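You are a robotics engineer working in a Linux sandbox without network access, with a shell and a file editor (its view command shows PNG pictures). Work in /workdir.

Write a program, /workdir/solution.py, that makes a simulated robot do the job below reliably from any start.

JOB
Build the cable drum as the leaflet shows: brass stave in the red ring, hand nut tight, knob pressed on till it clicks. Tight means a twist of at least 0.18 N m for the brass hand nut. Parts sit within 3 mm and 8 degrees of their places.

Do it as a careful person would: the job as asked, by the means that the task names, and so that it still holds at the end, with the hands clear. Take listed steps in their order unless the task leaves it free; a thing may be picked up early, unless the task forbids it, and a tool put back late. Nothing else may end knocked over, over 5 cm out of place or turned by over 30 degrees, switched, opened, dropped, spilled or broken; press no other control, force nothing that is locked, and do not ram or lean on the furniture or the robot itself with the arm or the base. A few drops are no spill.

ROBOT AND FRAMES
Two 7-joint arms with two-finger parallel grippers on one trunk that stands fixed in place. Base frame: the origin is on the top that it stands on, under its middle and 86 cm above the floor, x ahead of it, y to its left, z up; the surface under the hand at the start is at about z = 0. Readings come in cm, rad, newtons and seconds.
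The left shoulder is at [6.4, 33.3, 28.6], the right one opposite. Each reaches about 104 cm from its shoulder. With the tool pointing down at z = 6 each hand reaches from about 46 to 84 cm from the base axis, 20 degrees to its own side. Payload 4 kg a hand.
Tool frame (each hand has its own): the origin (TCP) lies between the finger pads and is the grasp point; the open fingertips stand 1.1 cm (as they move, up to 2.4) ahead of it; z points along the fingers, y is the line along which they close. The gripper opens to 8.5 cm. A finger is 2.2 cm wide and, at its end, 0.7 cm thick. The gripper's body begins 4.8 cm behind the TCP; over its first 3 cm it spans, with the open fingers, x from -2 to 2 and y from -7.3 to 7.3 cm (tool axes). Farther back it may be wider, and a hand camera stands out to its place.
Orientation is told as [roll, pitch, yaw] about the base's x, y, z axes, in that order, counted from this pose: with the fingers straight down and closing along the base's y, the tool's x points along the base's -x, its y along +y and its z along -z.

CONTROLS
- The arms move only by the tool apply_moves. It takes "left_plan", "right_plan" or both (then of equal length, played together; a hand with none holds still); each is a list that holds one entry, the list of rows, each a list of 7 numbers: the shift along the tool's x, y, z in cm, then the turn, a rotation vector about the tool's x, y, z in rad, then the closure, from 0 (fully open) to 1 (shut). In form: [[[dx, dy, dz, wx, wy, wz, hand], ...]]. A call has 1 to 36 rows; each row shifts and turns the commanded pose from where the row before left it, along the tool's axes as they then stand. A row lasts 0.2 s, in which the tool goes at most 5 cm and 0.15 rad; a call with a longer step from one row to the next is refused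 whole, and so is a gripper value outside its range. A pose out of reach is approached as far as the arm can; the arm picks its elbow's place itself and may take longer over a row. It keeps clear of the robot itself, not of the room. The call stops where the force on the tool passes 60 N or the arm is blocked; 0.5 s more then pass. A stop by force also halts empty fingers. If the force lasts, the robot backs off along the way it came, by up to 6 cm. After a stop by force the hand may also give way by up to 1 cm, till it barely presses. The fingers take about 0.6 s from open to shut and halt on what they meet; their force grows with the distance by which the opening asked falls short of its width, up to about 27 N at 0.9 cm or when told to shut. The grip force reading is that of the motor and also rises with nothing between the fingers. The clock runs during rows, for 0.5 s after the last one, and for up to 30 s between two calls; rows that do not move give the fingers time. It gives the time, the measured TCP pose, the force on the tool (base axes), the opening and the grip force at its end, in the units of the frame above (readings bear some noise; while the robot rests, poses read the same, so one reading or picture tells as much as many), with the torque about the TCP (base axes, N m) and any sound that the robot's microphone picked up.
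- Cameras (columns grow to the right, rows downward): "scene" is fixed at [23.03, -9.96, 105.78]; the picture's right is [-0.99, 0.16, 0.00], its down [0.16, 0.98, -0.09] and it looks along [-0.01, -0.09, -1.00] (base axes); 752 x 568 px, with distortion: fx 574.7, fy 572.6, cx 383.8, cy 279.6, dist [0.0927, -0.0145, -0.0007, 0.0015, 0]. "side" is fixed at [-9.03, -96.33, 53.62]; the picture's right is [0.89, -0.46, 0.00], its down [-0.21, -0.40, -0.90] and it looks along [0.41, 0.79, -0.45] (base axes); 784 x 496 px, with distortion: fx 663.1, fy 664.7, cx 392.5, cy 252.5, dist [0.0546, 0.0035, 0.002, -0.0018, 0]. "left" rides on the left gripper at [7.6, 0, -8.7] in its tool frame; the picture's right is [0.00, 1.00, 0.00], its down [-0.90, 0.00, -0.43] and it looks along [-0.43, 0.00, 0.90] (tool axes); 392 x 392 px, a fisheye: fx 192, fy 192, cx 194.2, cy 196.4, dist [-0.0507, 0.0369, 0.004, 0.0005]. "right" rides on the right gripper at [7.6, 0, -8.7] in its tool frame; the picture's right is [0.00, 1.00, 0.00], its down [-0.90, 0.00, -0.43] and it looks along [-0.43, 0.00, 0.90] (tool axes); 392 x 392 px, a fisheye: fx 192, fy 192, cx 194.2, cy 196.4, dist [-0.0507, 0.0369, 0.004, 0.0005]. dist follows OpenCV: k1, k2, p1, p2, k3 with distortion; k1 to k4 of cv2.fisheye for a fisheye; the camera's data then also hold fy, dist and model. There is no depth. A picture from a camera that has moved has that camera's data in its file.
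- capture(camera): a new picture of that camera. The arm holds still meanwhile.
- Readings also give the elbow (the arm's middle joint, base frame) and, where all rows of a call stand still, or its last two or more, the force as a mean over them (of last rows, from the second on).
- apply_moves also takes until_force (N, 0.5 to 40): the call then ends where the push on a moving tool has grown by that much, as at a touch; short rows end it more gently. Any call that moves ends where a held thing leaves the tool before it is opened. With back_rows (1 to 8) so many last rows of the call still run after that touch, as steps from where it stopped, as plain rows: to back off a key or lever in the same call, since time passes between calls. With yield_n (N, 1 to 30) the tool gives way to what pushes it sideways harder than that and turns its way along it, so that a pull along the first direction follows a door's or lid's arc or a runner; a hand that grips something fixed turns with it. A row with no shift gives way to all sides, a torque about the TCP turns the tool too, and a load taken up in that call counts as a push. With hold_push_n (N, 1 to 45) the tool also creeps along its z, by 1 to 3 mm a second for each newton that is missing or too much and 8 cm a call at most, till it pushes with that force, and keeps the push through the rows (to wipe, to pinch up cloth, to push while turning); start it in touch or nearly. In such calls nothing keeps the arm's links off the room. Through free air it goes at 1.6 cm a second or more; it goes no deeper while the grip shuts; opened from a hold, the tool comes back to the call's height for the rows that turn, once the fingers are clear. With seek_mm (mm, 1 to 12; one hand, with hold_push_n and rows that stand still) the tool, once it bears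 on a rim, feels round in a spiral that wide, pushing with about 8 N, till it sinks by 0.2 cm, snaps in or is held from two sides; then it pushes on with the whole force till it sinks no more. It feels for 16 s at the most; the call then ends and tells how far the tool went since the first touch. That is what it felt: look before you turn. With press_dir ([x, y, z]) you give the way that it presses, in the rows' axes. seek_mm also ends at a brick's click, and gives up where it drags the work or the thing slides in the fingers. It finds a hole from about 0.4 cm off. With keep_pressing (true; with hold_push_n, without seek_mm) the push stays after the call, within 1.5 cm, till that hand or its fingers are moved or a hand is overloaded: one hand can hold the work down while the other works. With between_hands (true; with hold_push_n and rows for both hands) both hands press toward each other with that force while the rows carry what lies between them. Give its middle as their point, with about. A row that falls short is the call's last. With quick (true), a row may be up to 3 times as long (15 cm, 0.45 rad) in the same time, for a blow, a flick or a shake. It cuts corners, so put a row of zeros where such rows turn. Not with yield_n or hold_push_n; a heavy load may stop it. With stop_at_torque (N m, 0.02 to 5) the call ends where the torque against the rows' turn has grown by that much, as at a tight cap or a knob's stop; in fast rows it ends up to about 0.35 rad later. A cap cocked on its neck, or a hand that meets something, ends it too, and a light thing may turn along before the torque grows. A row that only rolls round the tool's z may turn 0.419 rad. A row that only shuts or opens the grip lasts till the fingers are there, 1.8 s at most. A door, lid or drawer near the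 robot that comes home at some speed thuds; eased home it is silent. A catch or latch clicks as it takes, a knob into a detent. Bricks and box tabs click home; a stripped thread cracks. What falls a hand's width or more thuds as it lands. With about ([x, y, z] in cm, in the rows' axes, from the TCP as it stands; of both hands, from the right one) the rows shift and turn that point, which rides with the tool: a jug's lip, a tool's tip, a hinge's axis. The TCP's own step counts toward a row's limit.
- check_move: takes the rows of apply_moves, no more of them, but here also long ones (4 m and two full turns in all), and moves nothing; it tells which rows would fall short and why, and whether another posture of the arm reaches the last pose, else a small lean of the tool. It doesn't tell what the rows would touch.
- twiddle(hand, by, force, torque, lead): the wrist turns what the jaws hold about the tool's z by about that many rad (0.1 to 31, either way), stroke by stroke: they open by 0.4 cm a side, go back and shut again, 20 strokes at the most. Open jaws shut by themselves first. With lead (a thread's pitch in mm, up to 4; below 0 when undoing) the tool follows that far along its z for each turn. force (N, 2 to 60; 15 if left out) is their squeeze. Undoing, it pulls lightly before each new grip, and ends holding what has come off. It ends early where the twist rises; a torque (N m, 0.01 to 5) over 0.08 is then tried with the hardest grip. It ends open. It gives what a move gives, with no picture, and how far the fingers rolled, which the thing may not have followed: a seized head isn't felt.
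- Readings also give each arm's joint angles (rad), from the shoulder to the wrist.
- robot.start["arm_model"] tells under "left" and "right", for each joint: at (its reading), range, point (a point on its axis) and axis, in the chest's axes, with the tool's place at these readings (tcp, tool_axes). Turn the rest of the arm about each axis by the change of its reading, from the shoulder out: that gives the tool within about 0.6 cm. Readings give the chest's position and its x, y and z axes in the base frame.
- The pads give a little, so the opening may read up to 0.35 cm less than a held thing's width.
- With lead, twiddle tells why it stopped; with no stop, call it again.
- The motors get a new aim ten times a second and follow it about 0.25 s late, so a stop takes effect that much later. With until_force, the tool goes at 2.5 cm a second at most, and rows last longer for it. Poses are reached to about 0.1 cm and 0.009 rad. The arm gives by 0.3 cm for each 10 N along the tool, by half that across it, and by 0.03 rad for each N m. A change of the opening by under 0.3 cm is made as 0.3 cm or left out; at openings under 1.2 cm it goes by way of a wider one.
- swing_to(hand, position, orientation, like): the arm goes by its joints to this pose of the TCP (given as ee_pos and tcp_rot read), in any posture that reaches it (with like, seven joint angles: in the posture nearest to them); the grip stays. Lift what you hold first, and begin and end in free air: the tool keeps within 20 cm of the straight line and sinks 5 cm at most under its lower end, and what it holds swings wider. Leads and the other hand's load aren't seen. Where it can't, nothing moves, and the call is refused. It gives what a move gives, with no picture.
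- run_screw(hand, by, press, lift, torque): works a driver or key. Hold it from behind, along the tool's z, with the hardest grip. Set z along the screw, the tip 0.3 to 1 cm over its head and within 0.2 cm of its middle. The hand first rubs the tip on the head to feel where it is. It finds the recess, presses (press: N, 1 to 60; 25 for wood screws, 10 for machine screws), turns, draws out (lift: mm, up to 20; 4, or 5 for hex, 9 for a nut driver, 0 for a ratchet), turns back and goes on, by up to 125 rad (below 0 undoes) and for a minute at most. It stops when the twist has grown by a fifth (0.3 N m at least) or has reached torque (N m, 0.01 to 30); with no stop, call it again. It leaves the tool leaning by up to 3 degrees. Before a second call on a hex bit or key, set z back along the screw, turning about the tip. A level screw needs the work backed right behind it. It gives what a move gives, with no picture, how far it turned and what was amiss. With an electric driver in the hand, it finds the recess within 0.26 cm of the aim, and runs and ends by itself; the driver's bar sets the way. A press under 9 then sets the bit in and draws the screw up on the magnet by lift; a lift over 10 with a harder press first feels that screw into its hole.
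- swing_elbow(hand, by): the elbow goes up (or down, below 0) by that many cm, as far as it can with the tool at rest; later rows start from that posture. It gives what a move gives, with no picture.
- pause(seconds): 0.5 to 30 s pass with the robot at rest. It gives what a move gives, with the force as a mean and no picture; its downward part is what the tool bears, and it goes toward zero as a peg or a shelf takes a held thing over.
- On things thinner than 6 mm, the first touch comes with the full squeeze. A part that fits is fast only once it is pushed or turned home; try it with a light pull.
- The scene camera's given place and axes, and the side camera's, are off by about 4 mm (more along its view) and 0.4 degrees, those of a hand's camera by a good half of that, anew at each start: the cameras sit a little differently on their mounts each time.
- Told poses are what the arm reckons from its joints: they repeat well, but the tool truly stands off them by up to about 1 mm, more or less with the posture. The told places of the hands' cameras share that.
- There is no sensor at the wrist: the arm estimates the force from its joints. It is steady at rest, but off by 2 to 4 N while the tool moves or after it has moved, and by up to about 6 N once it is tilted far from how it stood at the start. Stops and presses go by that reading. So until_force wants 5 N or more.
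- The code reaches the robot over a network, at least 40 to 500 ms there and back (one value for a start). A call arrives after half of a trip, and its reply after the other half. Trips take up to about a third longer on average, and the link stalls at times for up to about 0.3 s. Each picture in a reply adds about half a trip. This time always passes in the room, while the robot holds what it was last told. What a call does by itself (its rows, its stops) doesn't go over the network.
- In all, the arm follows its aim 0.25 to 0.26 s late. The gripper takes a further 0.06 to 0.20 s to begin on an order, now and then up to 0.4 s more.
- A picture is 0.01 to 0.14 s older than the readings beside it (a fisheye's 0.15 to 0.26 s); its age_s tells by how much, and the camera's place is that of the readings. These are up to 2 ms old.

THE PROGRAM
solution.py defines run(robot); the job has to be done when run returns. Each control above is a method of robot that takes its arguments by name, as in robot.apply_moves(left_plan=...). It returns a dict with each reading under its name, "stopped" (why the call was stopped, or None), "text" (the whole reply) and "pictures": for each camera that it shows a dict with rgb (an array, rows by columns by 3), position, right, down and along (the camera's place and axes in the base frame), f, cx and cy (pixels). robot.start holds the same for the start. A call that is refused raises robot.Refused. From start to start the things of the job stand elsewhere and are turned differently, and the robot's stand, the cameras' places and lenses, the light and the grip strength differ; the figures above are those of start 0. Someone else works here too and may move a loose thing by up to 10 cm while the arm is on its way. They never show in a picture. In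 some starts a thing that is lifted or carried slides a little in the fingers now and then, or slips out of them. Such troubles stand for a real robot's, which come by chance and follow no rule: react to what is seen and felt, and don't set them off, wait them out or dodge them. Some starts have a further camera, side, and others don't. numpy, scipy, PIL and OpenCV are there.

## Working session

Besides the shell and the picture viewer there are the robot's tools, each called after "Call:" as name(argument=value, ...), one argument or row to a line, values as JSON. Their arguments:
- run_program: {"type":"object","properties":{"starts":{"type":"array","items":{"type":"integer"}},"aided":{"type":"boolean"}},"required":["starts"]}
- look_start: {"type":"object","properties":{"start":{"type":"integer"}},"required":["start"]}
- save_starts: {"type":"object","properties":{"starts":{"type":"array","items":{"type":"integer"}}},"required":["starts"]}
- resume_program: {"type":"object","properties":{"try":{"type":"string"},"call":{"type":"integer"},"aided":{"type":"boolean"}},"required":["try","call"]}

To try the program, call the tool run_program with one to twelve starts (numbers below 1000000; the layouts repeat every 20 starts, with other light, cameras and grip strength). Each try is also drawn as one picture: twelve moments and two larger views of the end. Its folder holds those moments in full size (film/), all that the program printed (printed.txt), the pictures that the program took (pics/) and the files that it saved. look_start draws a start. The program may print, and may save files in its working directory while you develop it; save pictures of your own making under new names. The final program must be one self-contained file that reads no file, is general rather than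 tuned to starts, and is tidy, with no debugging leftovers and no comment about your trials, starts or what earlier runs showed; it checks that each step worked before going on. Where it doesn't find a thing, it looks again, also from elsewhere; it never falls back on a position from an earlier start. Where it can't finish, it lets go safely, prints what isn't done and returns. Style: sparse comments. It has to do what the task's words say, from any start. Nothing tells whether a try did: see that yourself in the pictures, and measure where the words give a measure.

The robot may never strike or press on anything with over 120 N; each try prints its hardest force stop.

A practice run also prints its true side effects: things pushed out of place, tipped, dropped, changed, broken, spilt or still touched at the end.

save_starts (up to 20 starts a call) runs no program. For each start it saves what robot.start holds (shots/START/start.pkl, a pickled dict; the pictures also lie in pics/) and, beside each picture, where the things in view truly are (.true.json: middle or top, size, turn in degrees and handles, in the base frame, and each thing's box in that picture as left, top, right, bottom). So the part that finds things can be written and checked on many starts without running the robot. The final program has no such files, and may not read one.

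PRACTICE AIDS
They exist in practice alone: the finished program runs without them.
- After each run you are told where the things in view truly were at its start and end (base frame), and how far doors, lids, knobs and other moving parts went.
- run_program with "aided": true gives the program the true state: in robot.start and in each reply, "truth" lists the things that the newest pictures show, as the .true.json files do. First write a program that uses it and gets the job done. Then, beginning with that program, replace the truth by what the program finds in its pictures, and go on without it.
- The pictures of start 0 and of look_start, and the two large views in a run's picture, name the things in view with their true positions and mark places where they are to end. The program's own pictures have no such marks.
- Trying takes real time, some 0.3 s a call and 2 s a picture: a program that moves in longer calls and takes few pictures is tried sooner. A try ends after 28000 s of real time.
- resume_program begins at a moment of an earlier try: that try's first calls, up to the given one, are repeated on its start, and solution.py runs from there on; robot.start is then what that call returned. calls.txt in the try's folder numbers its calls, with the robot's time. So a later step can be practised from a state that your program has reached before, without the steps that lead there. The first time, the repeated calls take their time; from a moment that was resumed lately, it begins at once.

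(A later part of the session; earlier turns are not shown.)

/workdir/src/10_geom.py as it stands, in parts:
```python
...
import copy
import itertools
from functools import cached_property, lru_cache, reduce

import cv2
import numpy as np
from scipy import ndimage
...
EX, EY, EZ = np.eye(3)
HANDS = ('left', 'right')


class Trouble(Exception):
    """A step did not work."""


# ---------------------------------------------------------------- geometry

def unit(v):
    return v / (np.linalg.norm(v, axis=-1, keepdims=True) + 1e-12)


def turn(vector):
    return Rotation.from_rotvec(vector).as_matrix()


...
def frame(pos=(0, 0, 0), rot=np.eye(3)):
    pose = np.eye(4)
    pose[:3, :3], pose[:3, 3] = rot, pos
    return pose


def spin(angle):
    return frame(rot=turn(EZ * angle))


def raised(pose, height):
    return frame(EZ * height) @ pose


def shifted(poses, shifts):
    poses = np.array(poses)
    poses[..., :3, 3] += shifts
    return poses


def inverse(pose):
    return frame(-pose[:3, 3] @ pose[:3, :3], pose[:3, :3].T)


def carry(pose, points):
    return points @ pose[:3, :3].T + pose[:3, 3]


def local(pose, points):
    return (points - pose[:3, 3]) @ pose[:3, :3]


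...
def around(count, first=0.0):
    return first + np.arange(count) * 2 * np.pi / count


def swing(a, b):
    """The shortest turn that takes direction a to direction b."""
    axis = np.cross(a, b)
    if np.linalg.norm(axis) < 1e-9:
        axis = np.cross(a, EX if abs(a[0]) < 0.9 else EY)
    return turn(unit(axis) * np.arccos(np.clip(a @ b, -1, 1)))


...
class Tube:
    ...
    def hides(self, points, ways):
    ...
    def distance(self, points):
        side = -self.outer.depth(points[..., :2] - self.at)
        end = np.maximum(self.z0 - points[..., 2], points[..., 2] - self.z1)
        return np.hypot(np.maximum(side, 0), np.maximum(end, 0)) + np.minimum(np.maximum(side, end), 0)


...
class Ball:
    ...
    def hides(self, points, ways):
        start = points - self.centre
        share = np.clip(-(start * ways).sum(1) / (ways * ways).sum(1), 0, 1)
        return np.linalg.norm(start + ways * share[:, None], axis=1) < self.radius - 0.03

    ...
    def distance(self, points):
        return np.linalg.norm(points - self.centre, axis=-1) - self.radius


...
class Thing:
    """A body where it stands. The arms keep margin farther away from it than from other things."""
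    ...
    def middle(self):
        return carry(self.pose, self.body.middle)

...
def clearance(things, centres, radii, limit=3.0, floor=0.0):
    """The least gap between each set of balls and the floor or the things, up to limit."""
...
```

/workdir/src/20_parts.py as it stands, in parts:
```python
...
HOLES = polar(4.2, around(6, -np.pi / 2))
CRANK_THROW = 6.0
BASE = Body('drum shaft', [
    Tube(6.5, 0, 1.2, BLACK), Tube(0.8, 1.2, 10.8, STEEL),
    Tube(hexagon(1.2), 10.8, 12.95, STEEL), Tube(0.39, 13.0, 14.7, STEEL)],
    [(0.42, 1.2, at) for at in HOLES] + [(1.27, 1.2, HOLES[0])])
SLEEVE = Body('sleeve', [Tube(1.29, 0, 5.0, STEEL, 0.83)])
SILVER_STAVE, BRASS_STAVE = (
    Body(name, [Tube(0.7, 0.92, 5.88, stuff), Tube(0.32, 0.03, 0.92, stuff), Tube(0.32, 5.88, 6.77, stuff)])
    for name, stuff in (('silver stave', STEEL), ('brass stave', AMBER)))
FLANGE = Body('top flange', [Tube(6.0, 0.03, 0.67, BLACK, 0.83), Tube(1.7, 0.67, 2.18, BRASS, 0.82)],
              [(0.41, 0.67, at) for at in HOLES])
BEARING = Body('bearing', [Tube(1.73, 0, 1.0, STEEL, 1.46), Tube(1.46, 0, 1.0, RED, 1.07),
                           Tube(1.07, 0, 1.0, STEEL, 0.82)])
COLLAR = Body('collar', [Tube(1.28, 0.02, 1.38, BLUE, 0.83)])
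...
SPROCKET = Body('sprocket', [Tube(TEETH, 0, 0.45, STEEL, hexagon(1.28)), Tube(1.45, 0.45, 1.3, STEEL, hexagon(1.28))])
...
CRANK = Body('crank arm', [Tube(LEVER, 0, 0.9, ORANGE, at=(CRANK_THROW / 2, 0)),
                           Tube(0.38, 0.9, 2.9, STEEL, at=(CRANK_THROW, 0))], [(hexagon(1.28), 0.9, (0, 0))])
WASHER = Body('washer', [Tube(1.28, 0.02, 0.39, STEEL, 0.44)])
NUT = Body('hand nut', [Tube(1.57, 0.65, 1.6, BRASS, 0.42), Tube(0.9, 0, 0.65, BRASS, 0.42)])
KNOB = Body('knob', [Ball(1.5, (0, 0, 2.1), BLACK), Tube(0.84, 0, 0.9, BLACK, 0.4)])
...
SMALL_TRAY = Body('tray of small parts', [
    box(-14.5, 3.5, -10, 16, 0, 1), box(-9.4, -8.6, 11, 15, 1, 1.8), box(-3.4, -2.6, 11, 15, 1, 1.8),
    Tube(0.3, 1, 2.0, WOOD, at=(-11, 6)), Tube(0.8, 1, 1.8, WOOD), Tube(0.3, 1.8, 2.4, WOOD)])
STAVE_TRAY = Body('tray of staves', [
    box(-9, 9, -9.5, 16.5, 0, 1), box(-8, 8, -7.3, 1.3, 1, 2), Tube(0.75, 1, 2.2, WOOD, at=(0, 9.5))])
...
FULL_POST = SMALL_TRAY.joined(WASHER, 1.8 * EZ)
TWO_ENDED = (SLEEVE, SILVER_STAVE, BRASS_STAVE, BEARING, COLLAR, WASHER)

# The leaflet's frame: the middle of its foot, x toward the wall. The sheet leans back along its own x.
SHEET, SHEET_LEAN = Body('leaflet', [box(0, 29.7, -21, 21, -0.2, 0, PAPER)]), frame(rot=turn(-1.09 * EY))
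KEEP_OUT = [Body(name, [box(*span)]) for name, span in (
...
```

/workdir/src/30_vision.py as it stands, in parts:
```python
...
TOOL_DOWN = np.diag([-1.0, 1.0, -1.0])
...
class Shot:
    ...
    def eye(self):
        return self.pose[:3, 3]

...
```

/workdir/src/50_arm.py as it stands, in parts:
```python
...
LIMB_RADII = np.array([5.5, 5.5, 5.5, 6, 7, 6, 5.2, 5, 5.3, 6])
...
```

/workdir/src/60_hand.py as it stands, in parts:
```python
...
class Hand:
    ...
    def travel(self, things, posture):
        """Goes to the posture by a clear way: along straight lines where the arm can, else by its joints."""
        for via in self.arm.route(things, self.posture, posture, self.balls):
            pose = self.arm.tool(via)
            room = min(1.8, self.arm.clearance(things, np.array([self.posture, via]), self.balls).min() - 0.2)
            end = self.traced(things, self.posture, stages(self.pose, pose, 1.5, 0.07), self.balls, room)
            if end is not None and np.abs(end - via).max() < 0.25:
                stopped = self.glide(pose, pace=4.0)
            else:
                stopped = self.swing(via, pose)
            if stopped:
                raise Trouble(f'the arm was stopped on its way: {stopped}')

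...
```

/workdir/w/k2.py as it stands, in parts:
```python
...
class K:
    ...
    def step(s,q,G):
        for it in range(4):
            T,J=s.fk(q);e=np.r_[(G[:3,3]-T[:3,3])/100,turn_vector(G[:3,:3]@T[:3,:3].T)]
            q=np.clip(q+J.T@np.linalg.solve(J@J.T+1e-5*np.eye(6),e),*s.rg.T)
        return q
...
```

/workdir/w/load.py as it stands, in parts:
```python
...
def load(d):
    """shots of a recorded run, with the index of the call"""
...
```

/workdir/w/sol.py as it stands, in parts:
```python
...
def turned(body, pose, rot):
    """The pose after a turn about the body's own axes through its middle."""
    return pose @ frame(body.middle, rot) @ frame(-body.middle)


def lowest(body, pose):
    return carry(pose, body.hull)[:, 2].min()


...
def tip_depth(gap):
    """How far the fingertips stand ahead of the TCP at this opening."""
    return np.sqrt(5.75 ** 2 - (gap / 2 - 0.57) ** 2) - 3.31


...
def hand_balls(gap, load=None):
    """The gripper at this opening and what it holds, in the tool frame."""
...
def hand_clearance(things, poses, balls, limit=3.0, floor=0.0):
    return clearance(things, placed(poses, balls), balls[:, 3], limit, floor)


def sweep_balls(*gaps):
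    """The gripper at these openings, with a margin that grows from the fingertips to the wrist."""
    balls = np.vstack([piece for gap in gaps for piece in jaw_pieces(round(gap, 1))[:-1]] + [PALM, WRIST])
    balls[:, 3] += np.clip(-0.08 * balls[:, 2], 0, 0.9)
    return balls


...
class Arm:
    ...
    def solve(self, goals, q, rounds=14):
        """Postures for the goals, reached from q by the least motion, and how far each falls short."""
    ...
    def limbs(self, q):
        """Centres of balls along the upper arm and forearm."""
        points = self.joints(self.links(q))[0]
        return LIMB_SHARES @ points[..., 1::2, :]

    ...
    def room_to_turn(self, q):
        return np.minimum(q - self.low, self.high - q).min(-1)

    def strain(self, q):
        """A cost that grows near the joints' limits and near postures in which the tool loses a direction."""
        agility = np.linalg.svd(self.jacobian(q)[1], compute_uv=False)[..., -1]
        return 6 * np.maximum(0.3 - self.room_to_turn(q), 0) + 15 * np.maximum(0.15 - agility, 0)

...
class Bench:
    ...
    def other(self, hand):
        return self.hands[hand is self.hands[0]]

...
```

View /workdir/start0/pics/000_side.png

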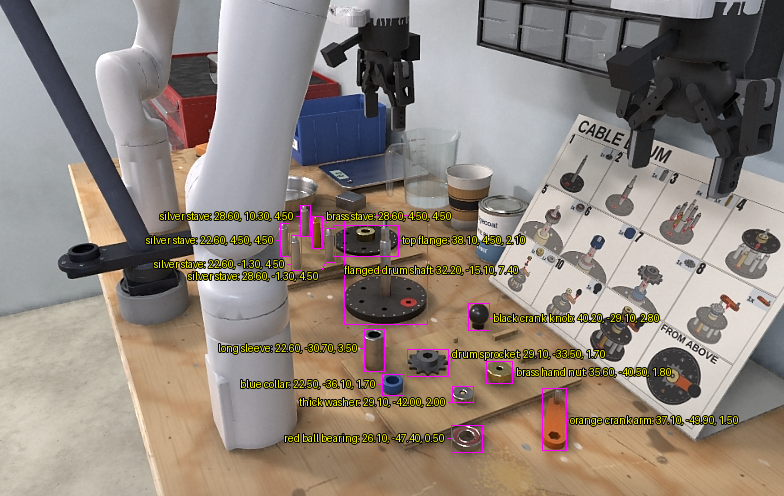

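```bash
cd /workdir && df -h /workdir | tail -1 && cat > src/80_grip.py <<'E'
# ---------------------------------------------------------------- the steps and their grips

TURNS = 24
SPINS = np.array([spin(angle) for angle in around(TURNS)])
CRUISE = 10.5

Grip = namedtuple('Grip', 'cost width opening poses')  # the tool's poses on a part, at each turn about it
Plan = namedtuple('Plan', 'cost pose grip turn way posture')  # the part's pose, the way up, the posture at its top


def with_openings(cost, width, poses):
    return [Grip(cost, width, width + 1.8, poses), Grip(cost + 0.7, width, width + 0.8, poses)]


def band_grips(body, width, band, best_lean, place=0.0, sides=TURNS, extra=0.0):
    """Grips across a band of the body, about an upright axis at x = place."""
    low, high = band
    tip, line, grips = tip_depth(width), np.linspace(low, high, 21)[:, None] * EZ, []
    heights = np.linspace(low, high, 7)[3:6] if high - low > 2 else [(low + high) / 2]
    itself, balls = [Thing(body, np.eye(4))], hand_balls(width + 0.5)
    for lean, height, across, depth in itertools.product(
            np.radians(np.arange(-105, 106, 15)), heights, (0, -0.5, 0.5), (0.05, 0.2, 0.35, 0.55, 0.8, 1.2)):
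        tool = frame(EZ * height, TOOL_DOWN @ turn(EY * lean)) @ frame((across, 0, depth - tip))
        x, _, z = local(tool, line).T
        inside = np.minimum(1.1 - np.abs(x), tip - z)
        held = np.mean(inside > 0) * (high - low) / min(high - low, 2.0)
        poses = frame(EX * place) @ SPINS[::TURNS // sides] @ tool
        if (held > 0.4 and inside.max() > min(0.3, (high - low) / 2)
                and hand_clearance(itself, poses, balls, floor=-99).min() > 0.12):
            grips += with_openings(extra + 2.5 * (1 - min(held, 1)) + 1.5 * max(0.8 - inside.max(), 0) + 0.1 * (high - height)
                                   + 1.5 * abs(lean - best_lean) + 0.3 * abs(across), width, poses)
    return grips


def end_grips(body):
    """Grips from one end face to the other."""
    tool = frame(body.middle, np.column_stack([EY, EZ, EX]))
    return [grip for depth in (0.1, 0.6) for grip in with_openings(
        2 - depth, body.height, SPINS @ tool @ frame(EZ * (depth - tip_depth(body.height))))]


class Step:
    """A part, its seat in the drum, and the band of it that is pinched. Heights count from the seat.

    mouth: where the part meets its guide. catch: below this it is on its last guide. early: where it may be let go.
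    folds: in how many ways it fits about its axis. lean: how far the fingers best slant to that axis.
    """

    def __init__(self, body, seat, width, band, lean, catch, mouth=None, early=0.0, folds=TURNS):
        self.body, self.seat, self.width, self.band, self.lean = body, frame(seat), width, band, lean
        self.catch, self.early, self.folds = catch, early, folds
        self.mouth = mouth or BASE.height - seat[2]
        self.hover = max(self.mouth + 3, CRUISE - seat[2])

    @cached_property
    def grips(self):
        if self.body is not CRANK:
            return sorted(band_grips(self.body, self.width, self.band, self.lean), key=cost_of)
        return sorted((grip for x in (0, 1.5, 3) for grip in band_grips(
            CRANK, self.width - 0.08 * x, self.band, self.lean, x, 2, 0.05 * x * x)), key=cost_of)

    @cached_property
    def any_grips(self):
        """Also those that only serve to move the part elsewhere."""
        more = band_grips(CRANK, 0.76, (1.0, 2.9), 0.0, CRANK_THROW) if self.body is CRANK else []
        return sorted(self.grips + more + (end_grips(self.body) if self.body in TWO_ENDED else []), key=cost_of)


STEPS = (
    [Step(SLEEVE, (0, 0, 1.2), 2.6, (0, 5), 0.6, catch=9.0)]
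    + [Step(SILVER_STAVE if i else BRASS_STAVE, (*HOLES[i], 0.3), 1.4, (0.9, 5.9), 0.0, catch=0.45, mouth=0.9)
       for i in (1, 2, 3, 4, 5, 0)]
    + [Step(FLANGE, (0, 0, 6.2), 3.4, (0.7, 2.2), 0.5, catch=0.45, folds=6),
       Step(BEARING, (0, 0, 8.4), 3.5, (0, 1), 0.25, catch=1.9),
       Step(COLLAR, (0, 0, 9.4), 2.6, (0, 1.4), 0.25, catch=0.95),
       Step(SPROCKET, (0, 0, 10.8), 2.9, (0.45, 1.3), 0.25, catch=1.6, folds=6),
       Step(CRANK, (0, 0, 12.1), 2.7, (0, 0.9), 0.25, catch=0.45, folds=1),
       Step(WASHER, (0, 0, 13.0), 2.6, (0, 0.4), 0.25, catch=1.2, early=0.35),
       Step(NUT, (0, 0, 13.4), 3.2, (0.65, 1.6), 0.0, catch=1.0, early=0.7),
       Step(KNOB, (CRANK_THROW, 0, 13.0), 3.0, (1.8, 2.4), 0.0, catch=1.3, mouth=2.0, early=0.5)])


def alike(part):
    """The poses that a part may be taken to have."""
    return [part.pose] + [turned(part.body, part.pose, turn(np.pi * EX))] * (part.body in TWO_ENDED)


def ways_up(tools, rise, slant=0.0):
    """For each tool pose, shifts that lead it up by rise with the fingers on either side of a part.

    With slant, the way bends toward the tool's own axis once the part is off the ground.
    """
    closing = tools[:, :3, 1]
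    ups = unit(EZ - closing * closing[:, 2:])
    backs = unit((1 - slant) * ups - slant * tools[:, :3, 2])
    lengths = (np.maximum(rise, CRUISE + 2.4 - tools[:, 2, 3]) - 1.3) / np.maximum(backs[:, 2], 0.7)
    further = lengths[:, None, None] * np.array([0, 0, 0.2, 0.45, 0.7, 1])[:, None] * backs[:, None]
    return further + 1.3 * (np.arange(6) > 0)[:, None] * ups[:, None]


def reachings(hand, things, goals, ways, gaps, costs=0.0, start=None):
    """(cost, goal's index, posture at the way's top) for the goals that the hand can go down to along their ways."""
    balls, index = sweep_balls(*gaps), np.arange(len(goals))
    for stage in range(5):
        index = index[hand_clearance(things, shifted(goals[index], ways[index, stage]), balls, 0.2) > 0.1]
        if not len(index):
            return []
    beside = [thing for thing in things if thing.body not in (SMALL_TRAY, STAVE_TRAY)]
    costs = np.broadcast_to(costs, len(goals))[index] + 1.5 * (1 - hand_clearance(beside, goals[index], balls, 1.0, -99))
    options = hand.options(things, shifted(goals[index], ways[index, 5]), costs, balls, 0.5, start)
    if not options:
        return []
    costs, chosen, tops = map(np.array, zip(*options))
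    index, q, fine = index[chosen], tops, True
    for stage in (4, 3, 2, 0):
        before, (q, miss) = q, hand.arm.solve(shifted(goals[index], ways[index, stage]), q, 4)
        fine &= (miss < 0.05) & (hand.arm.room_to_turn(q) > 0.08) & (np.abs(q - before).max(1) < 0.5)
    fine &= clearance(things, hand.arm.limbs(q), LIMB_RADII) > 1.0
    costs += hand.arm.strain(q)
    return [(costs[i], index[i], tops[i]) for i in np.argsort(costs) if fine[i]]


def picks(hand, things, drum, part, grip, slant, failed):
    """Plans to take the part with this grip, the best first. Tool poses like the failed ones cost more."""
    threaded = drum.distance(part.middle) < 0.5 and part.middle[2] > 3
    rise = (BASE.height + 2 if threaded else CRUISE) - lowest(part.body, part.pose)
    plans = []
    for pose in alike(part):
        tools = pose @ grip.poses
        ways = ways_up(tools, rise, slant)
        costs = grip.cost + slant + sum(3.0 * ((tools * tool)[:, :3, :3].sum((1, 2)) > 2.85) for tool in failed)
        plans += [Plan(cost, pose, grip, i, ways[i], top) for cost, i, top in
                  reachings(hand, things, tools, ways, (grip.opening, grip.width), costs)]
    return sorted(plans, key=cost_of)


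def seatings(hand, things, drum, step, tools, width, start=None):
    """Reachings for tool poses that have the part on its seat. The camera should see where it goes in."""
    mouth = carry(drum.pose @ step.seat, EZ * (step.mouth + 0.5))
    blind = drum.hides((tools @ hand.mount.pose)[:, :3, 3], mouth)
    ways = ways_up(tools, step.hover - step.early)
    return reachings(hand, things, tools, ways, (width + 0.8, width), 2.0 * blind, start)


def plan_to_seat(hand, things, drum, step, part, failed):
    """The best plan to take the part in a way in which it can also be seated, or None."""
    plans, seat = [], raised(drum.pose @ step.seat, step.early)
    for slant, grip in itertools.product((0.0, 1.0), step.grips):
        if plans and grip.cost + 4 * slant + 2 > min(plans, key=cost_of).cost:
            continue
        found = picks(hand, things, drum, part, grip, slant, failed)[:16]
        ends = found and seatings(hand, things, drum, step, seat @ grip.poses, grip.width, found[0].posture)
        for plan in found:
            onward = [cost + 0.15 * np.abs(top - plan.posture).max() for cost, i, top in ends
                      if (i - plan.turn) % (TURNS // step.folds) == 0]
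            if onward:
                plans.append(plan._replace(cost=plan.cost + min(onward)))
    return min(plans, key=cost_of, default=None)


def layings(hand, things, spots, tool, load, width):
    """(tool pose, way, posture at its top) to lay the load on one of the spots, as upright as it can be left."""
    held = tool @ load.pose
    axis = held[:3, 2] * (-1 if load.body in TWO_ENDED and held[2, 2] < 0 else 1)
    toward = unit(axis[:2]) if abs(axis[2]) < 0.9 else unit(np.cross(tool[:3, 1], EZ)[:2])
    for lean in np.radians(LAYING_TILTS.get(load.body, (0, 90))):
        rots = [swing(axis, np.r_[side * toward * np.sin(max(lean, 0.01)), np.cos(lean)]) @ held[:3, :3] for side in (1, -1)]
        poses = [frame(rot=rot) @ frame(-load.body.middle) for rot in rots[:1 + (axis[2] < -0.9)]]
        tools = np.concatenate([frame(spot) @ SPINS[::2] @ raised(pose, 0.1 - lowest(load.body, pose)) @ inverse(load.pose)
                                for spot in spots for pose in poses])
        ways = ways_up(tools, CRUISE)
        costs = np.linspace(0, 1.5, len(tools))
        for _, i, top in reachings(hand, things, tools, ways, (width + 0.8, width), costs)[:3]:
            yield tools[i], ways[i], top


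def plan_to_move(hand, things, drum, step, part, spots, failed):
    """A plan to take the part in any way in which it can be laid on one of the spots, or None."""
    for slant, grip in itertools.product((0.0, 1.0), step.any_grips):
        for plan in picks(hand, things, drum, part, grip, slant, failed)[:2]:
            tool = grip.poses[plan.turn]
            if next(layings(hand, things, spots, plan.pose @ tool, Thing(part.body, inverse(tool)), grip.width), None):
                return plan
    return None


E
python3 - <<'E'
p='/workdir/src/10_geom.py'; s=open(p).read()
s=s.replace("import itertools\nfrom functools import cached_property, lru_cache, reduce\n","import itertools\nfrom collections import namedtuple\nfrom functools import cached_property, lru_cache, reduce\nfrom operator import attrgetter\n")
s=s.replace("HANDS = ('left', 'right')\n","HANDS = ('left', 'right')\ncost_of = attrgetter('cost')\n")
s=s.replace('''    """A step did not work."""
''','''    """A step did not work."""


class Halt(Trouble):
    """A motion ended early."""
''')
open(p,'w').write(s)
p='/workdir/src/20_parts.py'; s=open(p).read()
s=s.replace("TWO_ENDED = (SLEEVE, SILVER_STAVE, BRASS_STAVE, BEARING, COLLAR, WASHER)\n","""TWO_ENDED = (SLEEVE, SILVER_STAVE, BRASS_STAVE, BEARING, COLLAR, WASHER)
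LAYING_TILTS = {SILVER_STAVE: (90,), BRASS_STAVE: (90,), KNOB: (0, 104), NUT: (0, 30, 90), BEARING: (0, 30, 90),
                **dict.fromkeys((FLANGE, SPROCKET, CRANK, WASHER), (0, 30, 55))}
""")
open(p,'w').write(s)
p='/workdir/src/60_hand.py'; s=open(p).read()
s=s.replace("raise Trouble(f'the arm was stopped on its way: {stopped}')","raise Halt(f'the arm was stopped on its way: {stopped}')")
open(p,'w').write(s)
E
grep -n "heard\|snap" runs/009*/printed.txt | head; python3 - <<'E'
import pickle,glob
st,log=pickle.load(open(glob.glob('/workdir/runs/009*/rec.pkl')[0],'rb'))
for n,kw,o in log:
    if isinstance(o,dict) and (n=='twiddle' or 'heard' in o.get('text','')):
        print(n,{k:v for k,v in o.items() if k not in('pictures','truth','text') and not k.startswith(('left','chest'))})
E
```

```text
/dev/vda        252G  2.0G   80G   3% /
145:heard: snap
twiddle {'stopped': None, 'time': 598.0, 'right_ee_pos': [31.59, -15.72, 16.87], 'right_tcp_rot': [-0.016, -0.005, 0.792], 'right_wrist_force': [-0.7, 0.9, -0.7], 'right_mean force': [-0.72, 0.9, -0.64], 'right_torque': [-0.08, -0.26, 0.06], 'right_finger_gap': 4.73, 'right_grasp_force': 0.0, 'right_joint angles': [0.838, 0.194, 0.272, 2.159, -0.054, 0.789, -2.882], 'right_elbow': [12.02, -27.2, 69.82], 'fingers rolled': 15.533, 'strokes': 6}
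twiddle {'stopped': None, 'time': 670.9, 'right_ee_pos': [31.63, -15.72, 16.54], 'right_tcp_rot': [-0.002, 0.014, 0.971], 'right_wrist_force': [0.3, -0.4, 0.4], 'right_mean force': [0.36, -0.54, 0.44], 'right_torque': [-0.1, -0.08, 0.08], 'right_finger_gap': 4.73, 'right_grasp_force': 0.1, 'right_joint angles': [0.787, 0.215, 0.225, 2.145, -0.056, 0.799, -2.698], 'right_elbow': [12.81, -27.0, 69.71], 'fingers rolled': 15.533, 'strokes': 6}
twiddle {'stopped': None, 'time': 736.1, 'right_ee_pos': [31.67, -15.75, 16.27], 'right_tcp_rot': [0.003, 0.005, -0.429], 'right_wrist_force': [0.0, -1.0, -0.1], 'right_mean force': [-0.07, -1.06, 0.05], 'right_torque': [-0.02, -0.03, 0.1], 'right_finger_gap': 4.73, 'right_grasp_force': 0.1, 'right_joint angles': [1.632, 0.826, 1.747, 2.183, -0.859, 1.288, -3.058], 'right_elbow': [5.4, -1.61, 56.6], 'fingers rolled': 13.963, 'strokes': 5}
apply_moves {'stopped': None, 'time': 774.0, 'right_ee_pos': [36.77, -12.16, 15.76], 'right_tcp_rot': [-0.005, -0.01, 1.148], 'right_wrist_force': [0.4, -0.7, 23.8], 'right_torque': [-0.03, 0.23, 0.2], 'right_finger_gap': 2.96, 'right_grasp_force': 26.2, 'right_joint angles': [0.44, 0.349, -0.195, 1.984, 0.091, 0.805, -2.679], 'right_elbow': [19.09, -27.41, 68.21], "right joints allow a turn about the tool's z of": [1.745, -6.283], 'heard': 'snap'}
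```

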